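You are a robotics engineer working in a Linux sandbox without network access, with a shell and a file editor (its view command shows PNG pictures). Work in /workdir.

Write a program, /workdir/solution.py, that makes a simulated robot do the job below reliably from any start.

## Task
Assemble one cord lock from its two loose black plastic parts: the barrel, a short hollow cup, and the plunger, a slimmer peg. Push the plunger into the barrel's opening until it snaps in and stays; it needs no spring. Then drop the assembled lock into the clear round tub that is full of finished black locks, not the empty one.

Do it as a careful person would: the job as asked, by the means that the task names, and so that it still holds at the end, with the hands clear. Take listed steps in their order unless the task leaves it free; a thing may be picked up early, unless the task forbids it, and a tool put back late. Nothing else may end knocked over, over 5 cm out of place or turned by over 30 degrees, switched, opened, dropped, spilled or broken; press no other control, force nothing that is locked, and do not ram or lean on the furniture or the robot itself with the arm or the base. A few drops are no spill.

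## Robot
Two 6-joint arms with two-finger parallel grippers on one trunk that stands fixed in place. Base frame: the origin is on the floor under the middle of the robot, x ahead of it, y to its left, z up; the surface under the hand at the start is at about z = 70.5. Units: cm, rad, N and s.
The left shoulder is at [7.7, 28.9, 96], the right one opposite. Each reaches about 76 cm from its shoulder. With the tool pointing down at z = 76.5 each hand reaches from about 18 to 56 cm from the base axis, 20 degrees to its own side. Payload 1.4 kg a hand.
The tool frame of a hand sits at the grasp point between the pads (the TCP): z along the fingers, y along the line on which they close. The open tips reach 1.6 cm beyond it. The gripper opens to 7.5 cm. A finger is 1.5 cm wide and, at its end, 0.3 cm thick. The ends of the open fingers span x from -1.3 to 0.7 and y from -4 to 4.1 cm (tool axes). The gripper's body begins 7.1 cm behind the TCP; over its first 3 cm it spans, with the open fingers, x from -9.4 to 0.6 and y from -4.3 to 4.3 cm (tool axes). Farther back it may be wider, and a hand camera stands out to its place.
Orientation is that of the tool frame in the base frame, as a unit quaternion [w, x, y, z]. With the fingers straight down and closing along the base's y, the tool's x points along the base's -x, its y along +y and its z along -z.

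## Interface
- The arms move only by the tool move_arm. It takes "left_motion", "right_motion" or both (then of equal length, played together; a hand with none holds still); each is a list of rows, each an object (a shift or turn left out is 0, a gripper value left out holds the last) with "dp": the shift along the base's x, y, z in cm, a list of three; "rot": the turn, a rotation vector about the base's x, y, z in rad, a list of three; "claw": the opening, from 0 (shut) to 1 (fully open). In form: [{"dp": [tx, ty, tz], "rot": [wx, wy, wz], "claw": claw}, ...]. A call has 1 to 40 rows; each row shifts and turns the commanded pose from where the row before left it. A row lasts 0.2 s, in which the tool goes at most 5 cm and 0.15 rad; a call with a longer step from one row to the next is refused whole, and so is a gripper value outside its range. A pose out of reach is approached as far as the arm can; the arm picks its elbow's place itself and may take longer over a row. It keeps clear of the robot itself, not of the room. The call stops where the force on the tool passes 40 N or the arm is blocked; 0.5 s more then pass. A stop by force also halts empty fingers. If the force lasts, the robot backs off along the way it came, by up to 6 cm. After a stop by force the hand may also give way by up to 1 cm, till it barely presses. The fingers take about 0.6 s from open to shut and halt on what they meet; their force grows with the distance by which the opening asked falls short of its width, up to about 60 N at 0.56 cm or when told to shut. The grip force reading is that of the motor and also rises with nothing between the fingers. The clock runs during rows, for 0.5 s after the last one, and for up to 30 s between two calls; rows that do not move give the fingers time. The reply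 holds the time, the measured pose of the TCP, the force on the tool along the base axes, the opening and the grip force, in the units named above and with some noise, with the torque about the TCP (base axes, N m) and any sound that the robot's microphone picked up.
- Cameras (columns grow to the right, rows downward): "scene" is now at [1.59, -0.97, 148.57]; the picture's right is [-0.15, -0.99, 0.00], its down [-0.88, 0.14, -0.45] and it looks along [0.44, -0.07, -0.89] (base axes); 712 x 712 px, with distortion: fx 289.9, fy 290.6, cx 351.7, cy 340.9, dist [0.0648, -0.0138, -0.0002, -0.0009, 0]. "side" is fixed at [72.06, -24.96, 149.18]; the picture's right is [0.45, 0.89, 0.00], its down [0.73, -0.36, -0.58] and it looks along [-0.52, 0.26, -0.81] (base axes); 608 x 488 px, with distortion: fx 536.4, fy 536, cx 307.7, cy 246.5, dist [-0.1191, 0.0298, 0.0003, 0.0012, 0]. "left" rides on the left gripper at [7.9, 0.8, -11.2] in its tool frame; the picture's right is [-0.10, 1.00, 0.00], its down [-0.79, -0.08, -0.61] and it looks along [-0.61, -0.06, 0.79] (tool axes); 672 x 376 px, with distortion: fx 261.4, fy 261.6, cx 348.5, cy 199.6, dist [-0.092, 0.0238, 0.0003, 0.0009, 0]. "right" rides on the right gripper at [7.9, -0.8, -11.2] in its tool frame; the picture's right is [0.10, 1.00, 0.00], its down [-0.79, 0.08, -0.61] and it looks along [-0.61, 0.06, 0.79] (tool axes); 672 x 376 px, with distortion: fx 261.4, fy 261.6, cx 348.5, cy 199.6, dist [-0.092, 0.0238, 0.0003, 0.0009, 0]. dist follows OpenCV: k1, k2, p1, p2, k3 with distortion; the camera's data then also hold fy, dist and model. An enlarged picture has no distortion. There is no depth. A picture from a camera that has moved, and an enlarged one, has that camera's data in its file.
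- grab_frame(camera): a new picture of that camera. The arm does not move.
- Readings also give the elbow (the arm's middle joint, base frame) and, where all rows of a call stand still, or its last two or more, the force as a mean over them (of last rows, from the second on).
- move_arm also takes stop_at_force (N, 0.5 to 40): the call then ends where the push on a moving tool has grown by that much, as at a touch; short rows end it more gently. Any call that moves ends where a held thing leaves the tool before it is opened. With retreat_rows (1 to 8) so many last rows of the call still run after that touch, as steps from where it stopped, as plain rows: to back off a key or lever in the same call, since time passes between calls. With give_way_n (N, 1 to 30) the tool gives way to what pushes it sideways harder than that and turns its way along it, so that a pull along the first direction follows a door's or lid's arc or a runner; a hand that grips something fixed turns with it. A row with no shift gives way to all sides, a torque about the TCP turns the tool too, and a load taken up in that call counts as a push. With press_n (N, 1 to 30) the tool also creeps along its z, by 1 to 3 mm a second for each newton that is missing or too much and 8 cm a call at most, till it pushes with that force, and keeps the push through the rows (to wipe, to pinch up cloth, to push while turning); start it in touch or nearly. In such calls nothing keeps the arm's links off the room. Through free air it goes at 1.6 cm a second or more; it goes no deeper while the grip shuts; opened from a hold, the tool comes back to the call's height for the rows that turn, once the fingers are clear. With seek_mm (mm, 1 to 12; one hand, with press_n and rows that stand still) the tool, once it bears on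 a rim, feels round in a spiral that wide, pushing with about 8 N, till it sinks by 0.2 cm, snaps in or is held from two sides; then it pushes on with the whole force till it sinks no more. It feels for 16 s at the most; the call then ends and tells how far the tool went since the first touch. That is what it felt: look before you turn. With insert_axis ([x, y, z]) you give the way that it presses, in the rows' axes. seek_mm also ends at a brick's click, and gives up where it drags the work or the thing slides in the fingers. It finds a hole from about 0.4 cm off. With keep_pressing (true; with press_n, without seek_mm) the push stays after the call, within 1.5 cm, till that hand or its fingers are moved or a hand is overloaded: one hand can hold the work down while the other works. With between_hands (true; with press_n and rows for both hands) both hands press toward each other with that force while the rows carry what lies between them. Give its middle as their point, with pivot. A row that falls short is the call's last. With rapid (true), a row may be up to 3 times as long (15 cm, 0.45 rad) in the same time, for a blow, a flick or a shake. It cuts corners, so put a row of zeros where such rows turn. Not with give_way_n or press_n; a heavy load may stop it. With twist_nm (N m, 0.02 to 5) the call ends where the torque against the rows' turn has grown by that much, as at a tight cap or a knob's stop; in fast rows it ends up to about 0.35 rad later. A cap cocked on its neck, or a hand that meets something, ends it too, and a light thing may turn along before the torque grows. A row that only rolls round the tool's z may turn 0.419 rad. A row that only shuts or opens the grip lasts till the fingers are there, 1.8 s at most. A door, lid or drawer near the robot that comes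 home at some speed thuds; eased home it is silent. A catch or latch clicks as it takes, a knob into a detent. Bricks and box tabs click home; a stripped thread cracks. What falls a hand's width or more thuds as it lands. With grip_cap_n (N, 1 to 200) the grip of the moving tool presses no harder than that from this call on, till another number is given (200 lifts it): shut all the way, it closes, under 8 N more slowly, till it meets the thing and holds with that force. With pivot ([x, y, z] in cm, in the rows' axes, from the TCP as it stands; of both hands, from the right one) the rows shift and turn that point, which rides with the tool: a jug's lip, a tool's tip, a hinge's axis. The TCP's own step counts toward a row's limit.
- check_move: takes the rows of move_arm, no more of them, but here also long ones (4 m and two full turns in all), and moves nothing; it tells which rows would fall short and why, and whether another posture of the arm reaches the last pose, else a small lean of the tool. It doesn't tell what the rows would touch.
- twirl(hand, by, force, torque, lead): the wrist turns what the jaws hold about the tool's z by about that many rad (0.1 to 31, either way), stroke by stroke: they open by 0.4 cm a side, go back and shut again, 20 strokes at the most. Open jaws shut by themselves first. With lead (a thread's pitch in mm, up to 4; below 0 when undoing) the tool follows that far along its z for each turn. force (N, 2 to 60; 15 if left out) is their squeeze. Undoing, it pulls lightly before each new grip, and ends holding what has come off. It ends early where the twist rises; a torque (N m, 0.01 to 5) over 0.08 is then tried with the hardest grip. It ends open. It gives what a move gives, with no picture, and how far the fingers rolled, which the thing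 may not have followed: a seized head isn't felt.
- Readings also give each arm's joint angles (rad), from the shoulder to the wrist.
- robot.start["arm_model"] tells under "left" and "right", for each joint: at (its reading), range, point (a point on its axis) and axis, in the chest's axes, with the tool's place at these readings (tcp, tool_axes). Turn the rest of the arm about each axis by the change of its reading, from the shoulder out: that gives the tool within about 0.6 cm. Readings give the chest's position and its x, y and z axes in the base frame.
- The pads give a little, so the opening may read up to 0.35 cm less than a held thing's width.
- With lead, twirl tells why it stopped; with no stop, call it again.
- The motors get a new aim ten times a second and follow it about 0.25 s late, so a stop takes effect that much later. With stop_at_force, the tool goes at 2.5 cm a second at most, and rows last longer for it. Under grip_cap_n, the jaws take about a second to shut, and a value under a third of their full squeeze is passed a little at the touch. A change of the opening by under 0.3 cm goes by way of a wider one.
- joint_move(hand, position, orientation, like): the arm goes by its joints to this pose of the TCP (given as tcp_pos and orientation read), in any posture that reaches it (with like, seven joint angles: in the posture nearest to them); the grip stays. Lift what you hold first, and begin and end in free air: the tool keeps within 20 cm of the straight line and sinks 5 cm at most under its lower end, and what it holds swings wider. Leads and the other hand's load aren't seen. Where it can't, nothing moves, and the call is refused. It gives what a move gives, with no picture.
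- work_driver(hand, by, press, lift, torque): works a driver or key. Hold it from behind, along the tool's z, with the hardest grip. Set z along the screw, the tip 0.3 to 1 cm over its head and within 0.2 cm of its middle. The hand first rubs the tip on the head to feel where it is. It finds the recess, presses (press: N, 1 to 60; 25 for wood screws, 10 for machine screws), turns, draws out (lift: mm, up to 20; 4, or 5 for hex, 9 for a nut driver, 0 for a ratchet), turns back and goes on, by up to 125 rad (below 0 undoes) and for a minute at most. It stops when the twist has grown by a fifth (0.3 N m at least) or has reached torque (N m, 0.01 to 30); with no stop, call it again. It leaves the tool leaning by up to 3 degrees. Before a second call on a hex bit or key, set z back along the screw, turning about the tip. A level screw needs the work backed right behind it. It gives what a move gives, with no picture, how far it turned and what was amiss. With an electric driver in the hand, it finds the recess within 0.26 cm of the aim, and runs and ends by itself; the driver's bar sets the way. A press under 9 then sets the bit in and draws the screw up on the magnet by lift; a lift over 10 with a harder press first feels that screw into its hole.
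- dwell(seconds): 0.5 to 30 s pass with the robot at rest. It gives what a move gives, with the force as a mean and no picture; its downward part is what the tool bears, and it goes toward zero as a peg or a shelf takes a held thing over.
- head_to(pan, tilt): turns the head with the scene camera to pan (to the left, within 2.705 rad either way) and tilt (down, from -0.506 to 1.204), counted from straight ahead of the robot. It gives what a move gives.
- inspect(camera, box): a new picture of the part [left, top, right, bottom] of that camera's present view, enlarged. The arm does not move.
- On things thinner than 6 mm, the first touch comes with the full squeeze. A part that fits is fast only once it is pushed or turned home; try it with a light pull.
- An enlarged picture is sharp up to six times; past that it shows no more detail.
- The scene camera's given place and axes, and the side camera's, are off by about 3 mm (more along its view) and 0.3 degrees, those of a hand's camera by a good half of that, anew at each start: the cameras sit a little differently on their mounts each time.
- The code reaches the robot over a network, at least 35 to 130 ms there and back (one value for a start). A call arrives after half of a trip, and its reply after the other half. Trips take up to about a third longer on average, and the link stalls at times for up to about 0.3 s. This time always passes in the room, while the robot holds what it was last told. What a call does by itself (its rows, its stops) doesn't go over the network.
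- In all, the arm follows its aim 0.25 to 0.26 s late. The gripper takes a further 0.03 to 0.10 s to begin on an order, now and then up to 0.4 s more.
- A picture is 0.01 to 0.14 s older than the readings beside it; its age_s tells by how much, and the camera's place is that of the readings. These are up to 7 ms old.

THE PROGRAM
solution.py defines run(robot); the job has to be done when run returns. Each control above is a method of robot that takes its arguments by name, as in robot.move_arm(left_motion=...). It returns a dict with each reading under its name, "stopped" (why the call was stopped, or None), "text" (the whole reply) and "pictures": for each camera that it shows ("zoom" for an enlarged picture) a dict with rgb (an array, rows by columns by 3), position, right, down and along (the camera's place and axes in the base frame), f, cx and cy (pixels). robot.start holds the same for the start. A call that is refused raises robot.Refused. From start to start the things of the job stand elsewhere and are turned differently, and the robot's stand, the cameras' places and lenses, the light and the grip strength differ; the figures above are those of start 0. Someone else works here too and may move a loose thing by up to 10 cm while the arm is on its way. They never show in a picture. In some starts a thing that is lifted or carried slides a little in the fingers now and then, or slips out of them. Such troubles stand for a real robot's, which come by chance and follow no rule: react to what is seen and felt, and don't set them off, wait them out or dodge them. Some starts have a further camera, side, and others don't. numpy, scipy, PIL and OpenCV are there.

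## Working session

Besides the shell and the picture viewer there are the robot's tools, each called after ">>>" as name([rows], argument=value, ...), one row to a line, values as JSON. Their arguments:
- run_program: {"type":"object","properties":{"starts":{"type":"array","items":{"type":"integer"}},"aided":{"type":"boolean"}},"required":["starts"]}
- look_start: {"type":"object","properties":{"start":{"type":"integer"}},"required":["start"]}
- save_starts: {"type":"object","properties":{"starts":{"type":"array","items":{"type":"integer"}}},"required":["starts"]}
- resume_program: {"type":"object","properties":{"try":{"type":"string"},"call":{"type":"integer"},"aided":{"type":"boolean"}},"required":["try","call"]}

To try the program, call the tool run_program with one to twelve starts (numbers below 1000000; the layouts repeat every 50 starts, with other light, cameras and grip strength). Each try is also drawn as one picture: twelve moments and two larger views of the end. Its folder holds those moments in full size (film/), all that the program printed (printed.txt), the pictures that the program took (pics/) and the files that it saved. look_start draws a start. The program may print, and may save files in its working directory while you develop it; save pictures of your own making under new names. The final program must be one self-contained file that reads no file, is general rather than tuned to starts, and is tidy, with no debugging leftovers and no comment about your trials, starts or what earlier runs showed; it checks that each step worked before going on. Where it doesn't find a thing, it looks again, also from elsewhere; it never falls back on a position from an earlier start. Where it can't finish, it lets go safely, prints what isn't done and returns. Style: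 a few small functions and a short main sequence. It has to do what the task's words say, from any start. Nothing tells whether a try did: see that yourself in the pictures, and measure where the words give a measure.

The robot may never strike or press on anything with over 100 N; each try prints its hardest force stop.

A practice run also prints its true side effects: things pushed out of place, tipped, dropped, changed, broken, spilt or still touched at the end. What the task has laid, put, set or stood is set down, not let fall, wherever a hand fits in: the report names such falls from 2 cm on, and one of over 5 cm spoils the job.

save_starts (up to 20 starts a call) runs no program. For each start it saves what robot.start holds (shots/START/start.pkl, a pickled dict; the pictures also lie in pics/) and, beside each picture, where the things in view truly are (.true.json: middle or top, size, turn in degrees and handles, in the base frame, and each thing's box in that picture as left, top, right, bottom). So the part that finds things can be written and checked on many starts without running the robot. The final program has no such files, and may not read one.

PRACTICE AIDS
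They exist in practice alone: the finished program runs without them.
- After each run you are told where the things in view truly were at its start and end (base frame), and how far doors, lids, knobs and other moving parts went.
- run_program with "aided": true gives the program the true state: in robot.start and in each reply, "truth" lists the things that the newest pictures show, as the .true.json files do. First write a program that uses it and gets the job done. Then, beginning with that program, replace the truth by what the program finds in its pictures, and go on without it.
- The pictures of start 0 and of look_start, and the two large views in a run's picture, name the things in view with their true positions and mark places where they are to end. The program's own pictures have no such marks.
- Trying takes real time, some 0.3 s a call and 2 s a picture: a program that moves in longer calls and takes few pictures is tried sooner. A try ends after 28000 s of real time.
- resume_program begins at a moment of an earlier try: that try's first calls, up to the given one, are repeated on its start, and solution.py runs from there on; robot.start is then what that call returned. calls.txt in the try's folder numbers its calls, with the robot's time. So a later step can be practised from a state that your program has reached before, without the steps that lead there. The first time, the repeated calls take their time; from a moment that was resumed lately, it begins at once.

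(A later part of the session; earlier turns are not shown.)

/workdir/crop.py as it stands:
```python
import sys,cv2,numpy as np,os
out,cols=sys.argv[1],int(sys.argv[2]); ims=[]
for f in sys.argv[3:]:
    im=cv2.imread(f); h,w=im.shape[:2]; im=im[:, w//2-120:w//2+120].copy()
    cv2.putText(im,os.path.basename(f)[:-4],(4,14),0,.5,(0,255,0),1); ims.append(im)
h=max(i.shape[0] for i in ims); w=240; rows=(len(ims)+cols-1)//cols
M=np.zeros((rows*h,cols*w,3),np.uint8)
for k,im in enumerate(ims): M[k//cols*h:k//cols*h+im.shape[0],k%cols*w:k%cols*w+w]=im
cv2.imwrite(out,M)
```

>>> run_program(starts=[4,1])

```text
start 4: the program ran to its end; ended at 111 s after 114 calls; force stops 0; side effects: plunger is still touched; picture: runs/016_start4/film.png
truly, at the start (base frame, cm): lock barrel middle [36.3, 8.5, 71.2], turned -168.0 degrees; tub of cord locks middle [31.3, -12.5, 73.8], turned -119.0 degrees; empty clear tub middle [56.2, -15.5, 73.8], turned -90.0 degrees; bag of springs middle [35.4, -40.2, 71.7]; lock plunger middle [54.5, 0.0, 71.2], turned -90.0 degrees; kitchen scale tare button middle [56.9, -39.0, 72.4], slid to -0.0 (shut 0.0, open 0.2); kitchen scale middle [65.5, -33.5, 71.4], turned -90.0 degrees
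truly, at the end (base frame, cm): lock barrel middle [37.6, 9.0, 71.2], turned 172.0 degrees; tub of cord locks middle [31.3, -12.5, 73.8], turned -119.0 degrees; lock plunger middle [21.5, 49.0, 96.7], turned -11.0 degrees; bag of springs middle [35.4, -40.2, 71.7]; tally count key middle [40.6, -62.7, 72.6], slid to -0.0 (shut 0.0, open 0.2); tally counter middle [42.0, -63.5, 71.5], turned -90.0 degrees; kitchen scale tare button middle [56.9, -39.0, 72.4], slid to -0.0 (shut 0.0, open 0.2)
truly, parts that move: kitchen scale tare button slides from 0 (shut) to 2 (open) mm: -0 at the start, -0 to -0 on the way, -0 at the end; tally count key slides from 0 (shut) to 2 (open) mm: -0 at the start, -0 to -0 on the way, -0 at the end; tally reset key slides from 0 (shut) to 2 (open) mm: -0 at the start, -0 to -0 on the way, -0 at the end; lock spring coils slides from 0 (shut) to 7 (open) mm: 0 at the start, 0 to 0 on the way, 0 at the end
 m38 0.76 barrel [36.68  8.09 70.79] [ 2.5  2.5 57.2] []
 m39 1.00 plunger [36.52  7.6  73.54] [11.6 19.9 52.5] []
held [1.3  0.04 1.97] [-0.69  0.02 -0.73] width 0.95
entry error across 0.139 side -0.229 up 0.759 lag [-0.15  0.18 -0.09]
 m40 0.79 barrel [36.72  8.13 70.82] [ 2.7  2.4 57.2] []
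 m41 1.00 plunger [36.67  7.73 72.87] [11.7 20.  52.4] []
held [1.27 0.04 2.03] [-0.69  0.02 -0.72] width 0.95
entry error across 0.169 side -0.096 up 0.056 lag [-0.03  0.09 -0.01]
 m42 0.79 barrel [36.71  8.14 70.82] [ 2.8  2.2 57.2] []
 m43 1.00 plunger [36.5   7.9  72.83] [11.7 20.  52.4] []
held [1.27 0.04 2.04] [-0.69  0.01 -0.72] width 0.95
entry error across -0.065 side -0.059 up 0.010 lag [-0.03  0.08 -0.03]
 m44 0.74 barrel [37.48  8.4  70.78] [ 4.2 -1.4 57.1] [0.55]
depth 0.064 beside 0.306 angle 23.7
 m45 0.00 []
 m46 1.00 plunger [37.14  8.5  74.9 ] [12.3 19.9 52.3] []
held [1.29 0.05 2.  ] [-0.7   0.01 -0.72] width 0.95
 m47 0.96 barrel [37.18  7.94 70.71] [ 1.7  3.3 57.2] []
 m48 0.81 barrel [36.93  7.98 70.74] [ 2.1  2.9 57.2] []
 m49 1.00 plunger [36.73  7.98 73.77] [12.9 19.5 52.3] []
held [1.31 0.05 1.96] [-0.69  0.01 -0.72] width 0.95
entry error across -0.159 side 0.140 up 1.027 lag [-0.16  0.17 -0.03]
 m50 0.79 barrel [36.86  8.16 70.81] [ 2.7  2.2 57.2] []
 m51 1.00 plunger [36.72  7.74 72.85] [13.1 19.3 52.3] []
held [1.27 0.04 2.03] [-0.69  0.01 -0.72] width 0.95
entry error across 0.101 side -0.161 up 0.044 lag [-0.17  0.17  0.04]
 m52 0.79 barrel [36.92  8.27 70.77] [ 2.7  2.1 57.2] []
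 m53 1.00 plunger [36.71  7.87 72.83] [13.  19.2 52.4] []
held [1.27 0.04 2.03] [-0.69  0.01 -0.72] width 0.95
entry error across 0.035 side -0.181 up 0.059 lag [-0.12  0.09  0.06]
 m54 0.79 barrel [36.95  8.32 70.8 ] [ 2.7  2.2 57.2] []
 m55 1.00 plunger [36.68  8.   72.71] [13.1 19.2 52.4] []
held [1.28 0.04 2.03] [-0.69  0.01 -0.72] width 0.95
entry error across -0.061 side -0.150 up -0.080 lag [-0.11  0.03 -0.01]
 m56 0.78 barrel [36.96  8.29 70.77] [ 2.7  2.2 57.2] []
 m57 0.99 plunger [36.81  8.03 72.82] [12.9 19.2 52.4] []
held [1.27 0.04 2.04] [-0.69  0.01 -0.72] width 0.95
entry error across 0.001 side -0.041 up 0.047 lag [-0.05 -0.04  0.  ]
 m58 0.71 barrel [37.51  8.55 70.81] [-0.4  8.9 56.6] [0.57]
depth 0.066 beside 0.186 angle 17.3
 m59 0.00 []
 m60 1.00 plunger [37.35  8.69 74.91] [13.3 19.1 52.4] []
held [1.3  0.05 2.  ] [-0.7   0.01 -0.71] width 0.95
 m61 0.98 barrel [37.39  8.19 70.66] [ 1.9  3.1 57.2] []
SETBACK the plunger does not snap in

start 1: the program ran to its end; ended at 95 s after 90 calls; force stops 0; side effects: plunger tipped; plunger is still touched; picture: runs/016_start1/film.png
truly, at the start (base frame, cm): lock barrel middle [66.6, 3.7, 71.2], turned 132.0 degrees; tub of cord locks middle [41.3, -19.6, 73.8], turned -46.0 degrees; bag of springs middle [45.4, -45.2, 71.7]; empty clear tub middle [66.2, -20.5, 73.8], turned -90.0 degrees; lock plunger middle [64.5, -5.0, 71.2], turned -90.0 degrees
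truly, at the end (base frame, cm): lock barrel middle [67.4, 4.6, 71.2], turned 130.0 degrees; tub of cord locks middle [41.3, -19.6, 73.8], turned -46.0 degrees; lock plunger middle [22.5, 48.9, 96.6], turned -17.0 degrees; bag of springs middle [45.4, -45.2, 71.7]; tally count key middle [50.6, -67.7, 72.6], slid to -0.0 (shut 0.0, open 0.2); tally reset key middle [51.8, -69.9, 72.6], slid to -0.0 (shut 0.0, open 0.2); tally counter middle [52.0, -68.5, 71.5], turned -90.0 degrees
truly, parts that move: tally count key slides from 0 (shut) to 2 (open) mm: -0 at the start, -0 to -0 on the way, -0 at the end; tally reset key slides from 0 (shut) to 2 (open) mm: -0 at the start, -0 to -0 on the way, -0 at the end; kitchen scale tare button slides from 0 (shut) to 2 (open) mm: -0 at the start, -0 to -0 on the way, -0 at the end; lock spring coils slides from 0 (shut) to 7 (open) mm: 0 at the start, 0 to 0 on the way, 0 at the end
83 lag [-0.22 -0.06  0.54]
 m27 0.83 barrel [67.62  3.91 71.51] [-4.4 -1.1 57.1] []
 m28 1.00 plunger [67.36  3.56 73.46] [ 4.5 16.7 54.6] []
held [0.85 0.02 2.13] [-0.76 -0.04 -0.65] width 0.94
entry error across 0.034 side 0.045 up -0.043 lag [-0.2  -0.07  0.47]
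 m29 0.75 barrel [68.28  4.14 71.53] [-2.7 -2.7 57.2] [0.56]
depth 0.061 beside 0.267 angle 21.1
 m30 0.00 []
 m31 1.00 plunger [67.71  4.25 75.17] [ 4.9 16.8 54.6] []
held [0.87 0.03 2.11] [-0.76 -0.04 -0.65] width 0.94
 m32 0.88 barrel [68.25  4.16 71.57] [-4.4 -1.3 57.1] []
 m33 0.79 barrel [67.92  4.06 71.52] [-4.5 -1.2 57.1] []
 m34 1.00 plunger [67.85  4.03 74.43] [ 3.8 17.  54.6] []
held [0.86 0.03 2.1 ] [-0.76 -0.04 -0.65] width 0.94
entry error across 0.081 side 0.427 up 0.919 lag [-0.15  0.11  0.34]
 m35 0.78 barrel [67.8   3.94 71.52] [-4.1 -1.3 57.1] []
 m36 1.00 plunger [67.7   3.89 73.8 ] [ 3.6 16.8 54.6] []
held [0.85 0.02 2.14] [-0.76 -0.04 -0.65] width 0.94
entry error across 0.043 side 0.395 up 0.283 lag [-0.03  0.27  0.57]
 m37 0.78 barrel [67.8   3.87 71.52] [-4.1 -1.3 57.1] []
 m38 1.00 plunger [67.58  3.53 73.68] [ 3.1 16.7 54.7] []
held [0.85 0.02 2.13] [-0.76 -0.04 -0.65] width 0.94
entry error across 0.051 side 0.074 up 0.169 lag [0.08 0.23 0.68]
 m39 0.80 barrel [67.81  3.85 71.57] [-4.1 -1.1 57.1] []
 m40 1.00 plunger [67.48  3.48 73.84] [ 2.9 16.7 54.7] []
held [0.85 0.02 2.13] [-0.76 -0.04 -0.65] width 0.94
entry error across -0.028 side 0.003 up 0.277 lag [0.1  0.21 0.93]
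 m41 0.79 barrel [67.69  3.9  71.57] [-3.9 -1.3 57.1] []
 m42 1.00 plunger [67.29  3.5  73.42] [ 3.1 16.5 54.8] []
held [0.85 0.02 2.13] [-0.76 -0.04 -0.65] width 0.94
entry error across -0.095 side -0.047 up -0.139 lag [-0.01  0.18  0.82]
 m43 0.79 barrel [67.8   3.92 71.58] [-4.1 -1.3 57.1] []
 m44 1.00 plunger [67.28  3.58 73.28] [ 3.5 16.7 54.7] []
held [0.86 0.02 2.11] [-0.76 -0.03 -0.65] width 0.94
entry error across -0.226 side -0.043 up -0.293 lag [-0.02  0.16  0.58]
 m45 0.76 barrel [67.8   3.97 71.57] [-4.  -1.3 57.1] []
 m46 1.00 plunger [67.34  3.56 73.66] [ 3.3 16.6 54.7] []
held [0.86 0.02 2.12] [-0.76 -0.04 -0.65] width 0.94
entry error across -0.137 side -0.079 up 0.101 lag [-0.09  0.16  0.64]
 m47 0.78 barrel [67.81  3.95 71.59] [-4.1 -1.3 57.1] []
 m48 1.00 plunger [67.44  3.51 73.75] [ 3.2 16.7 54.7] []
held [0.85 0.02 2.13] [-0.76 -0.04 -0.65] width 0.94
entry error across -0.047 side -0.078 up 0.162 lag [-0.11  0.06  0.77]
SETBACK the plunger does not come to rest over the bore
```

```bash
cd /workdir && head -34 runs/016_start4/printed.txt | tail -28; python3 crop.py v/a.png 6 $(for n in 002 004 005 042 043 044 056 057 058; do ls runs/016_start4/d${n}_*; done)  $(for n in 027 028 029; do ls runs/016_start1/d${n}_*; done)
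```

```text
 m1 0.96 plunger [54.29 -0.72 70.91] [ 0.8  2.3 57.2] []
 m2 0.93 plunger [54.22 -0.73 70.94] [ 0.2  3.5 57.2] []
grip error [-0.32  0.18  1.26] lag [-0.25  0.09  0.39] tilt 0.7
 m3 0.90 plunger [54.21 -0.69 70.93] [ 0.2  3.7 57.2] []
grip error [ 0.02 -0.05  0.15] lag [-0.15  0.06  0.47] tilt 0.7
 m4 0.84 plunger [54.16 -0.65 70.98] [ 0.4  3.6 57.2] []
grip error [ 0.09 -0.12 -0.13] lag [-0.03  0.02  0.39] tilt 0.7
 m5 0.89 plunger [54.23 -0.72 70.94] [ 0.3  3.7 57.2] []
grip error [-0.15  0.06  0.15] lag [-0.03  0.02  0.45] tilt 0.7
 m6 0.89 plunger [54.22 -0.7  70.93] [ 0.1  3.6 57.2] []
grip error [-0.23  0.09 -0.13] lag [-0.14  0.11  0.34] tilt 0.7
 m7 0.90 plunger [54.23 -0.72 70.93] [ 0.   3.7 57.2] []
grip error [-0.11  0.04 -0.08] lag [-0.12  0.13  0.26] tilt 0.7
 m8 1.00 plunger [54.05 -0.69 73.65] [ 2.6  2.4 57.2] []
held [1.19 0.03 2.19] [-0.66  0.02 -0.75] width 0.95
 m9 1.00 plunger [35.21  8.64 74.29] [ 4.4  1.1 57.1] []
held [1.24 0.04 2.09] [-0.68  0.02 -0.73] width 0.95
 m10 0.99 barrel [36.2   7.56 70.68] [-0.1  3.1 57.2] []
 m11 0.75 barrel [35.92  7.98 70.8 ] [ 2.2  2.6 57.2] []
 m12 1.00 plunger [35.9   7.56 73.47] [10.8 19.  53. ] []
held [1.3  0.04 1.96] [-0.67  0.02 -0.74] width 0.95
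entry error across 0.227 side -0.090 up 0.675 lag [-0.06  0.15  0.07]
 m13 0.78 barrel [35.95  8.02 70.81] [ 2.4  2.5 57.2] []
 m14 1.00 plunger [35.71  7.68 72.68] [11.5 18.4 53. ] []
held [1.26 0.04 2.07] [-0.68  0.02 -0.73] width 0.95
entry error across -0.008 side -0.156 up -0.125 lag [-0.11  0.12 -0.02]
 m15 0.78 barrel [35.92  8.   70.83] [ 2.5  2.4 57.2] []
 m16 1.00 plunger [35.81  7.75 72.95] [11.7 18.3 53. ] []
```

View /workdir/v/a.png

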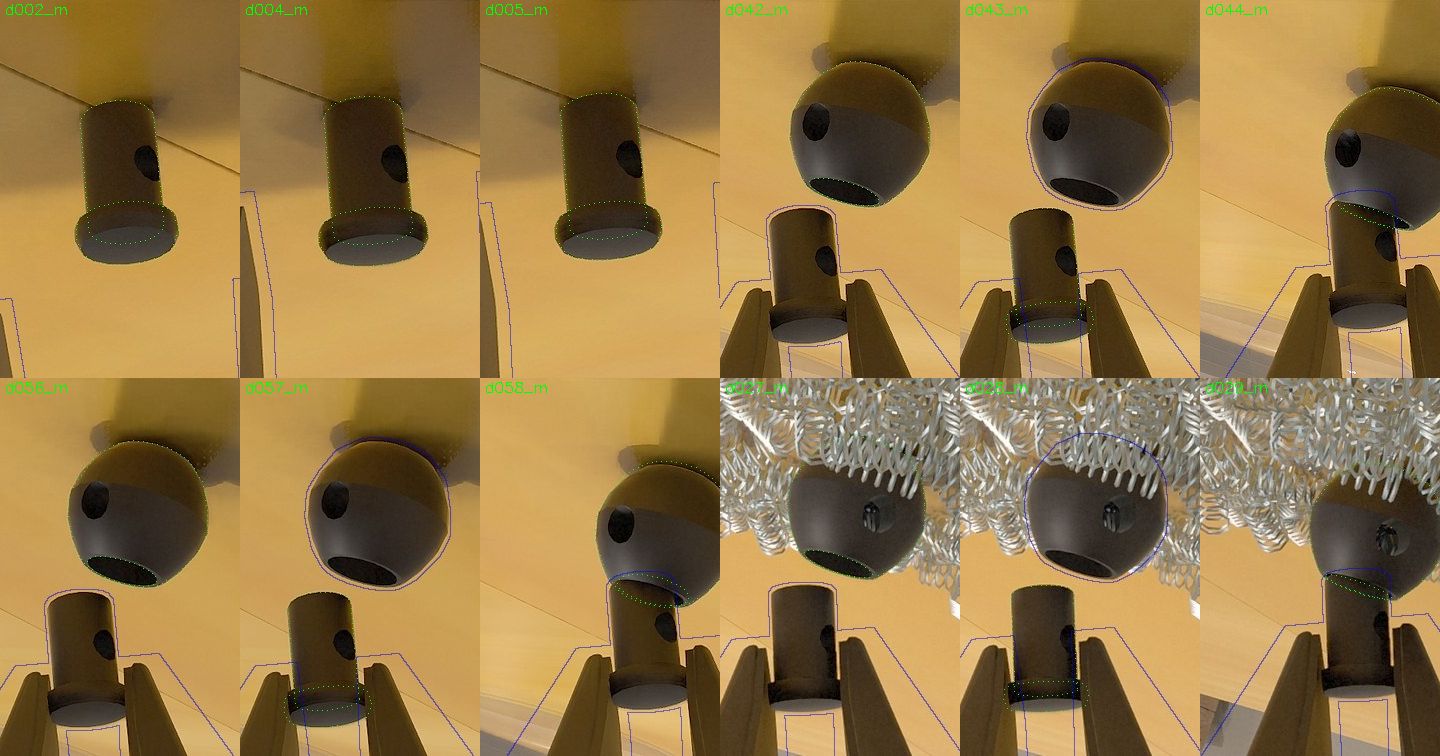

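```bash
cd /workdir && python3 -c "
import pickle
for t in pickle.load(open('runs/014_start1/survey.pkl','rb'))[1]: print(t)
" | cut -c1-400 | head -5; python3 - <<'E'
import cv2,numpy as np,glob
a=cv2.imread('/workdir/runs/016_start4/pics/'+sorted(x.split('/')[-1] for x in glob.glob('/workdir/runs/016_start4/pics/*zoom.png'))[4])
b=cv2.imread(sorted(glob.glob('/workdir/runs/013_start4/pics/*zoom.png'))[-1])
c=cv2.imread(sorted(glob.glob('/workdir/runs/016_start4/pics/*zoom.png'))[9])
f=lambda im,x,y:cv2.resize((255*(im[y:y+230,x:x+160]/140.).clip(0,1)**.8).astype(np.uint8),None,fx=3.2,fy=3.2,interpolation=cv2.INTER_CUBIC)
cv2.imwrite('/workdir/v/a.png',np.hstack([f(a,256,70),f(b,256,100),f(c,256,70)]))
E
```

```text
{'name': 'lock barrel', 'centre': [66.6, 3.7, 71.2], 'size': [1.8, 1.8, 1.5], 'yaw': 132.0, 'tilt': 0, 'foot_top_z': [70.5, 72.0]}
{'name': 'tub of cord locks', 'centre': [41.3, -19.6, 73.8], 'size': [13.4, 13.1, 6.6], 'yaw': -46.0, 'tilt': 0, 'foot_top_z': [70.5, 77.1]}
{'name': 'bag of springs', 'centre': [45.4, -45.2, 71.7], 'corners': [[55.6, -47.1, 72.3], [44.6, -34.8, 72.3], [35.1, -43.3, 72.2], [46.2, -55.6, 72.3]], 'top_z': 73.0}
{'name': 'tally count key', 'centre': [50.6, -67.7, 72.6], 'handles': [[50.6, -67.7, 72.8]], 'moves': 'slides', 'axis': [0.0, 0.0, -1.0], 'now': -0.0, 'shut_open': [0.0, 0.2]}
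```

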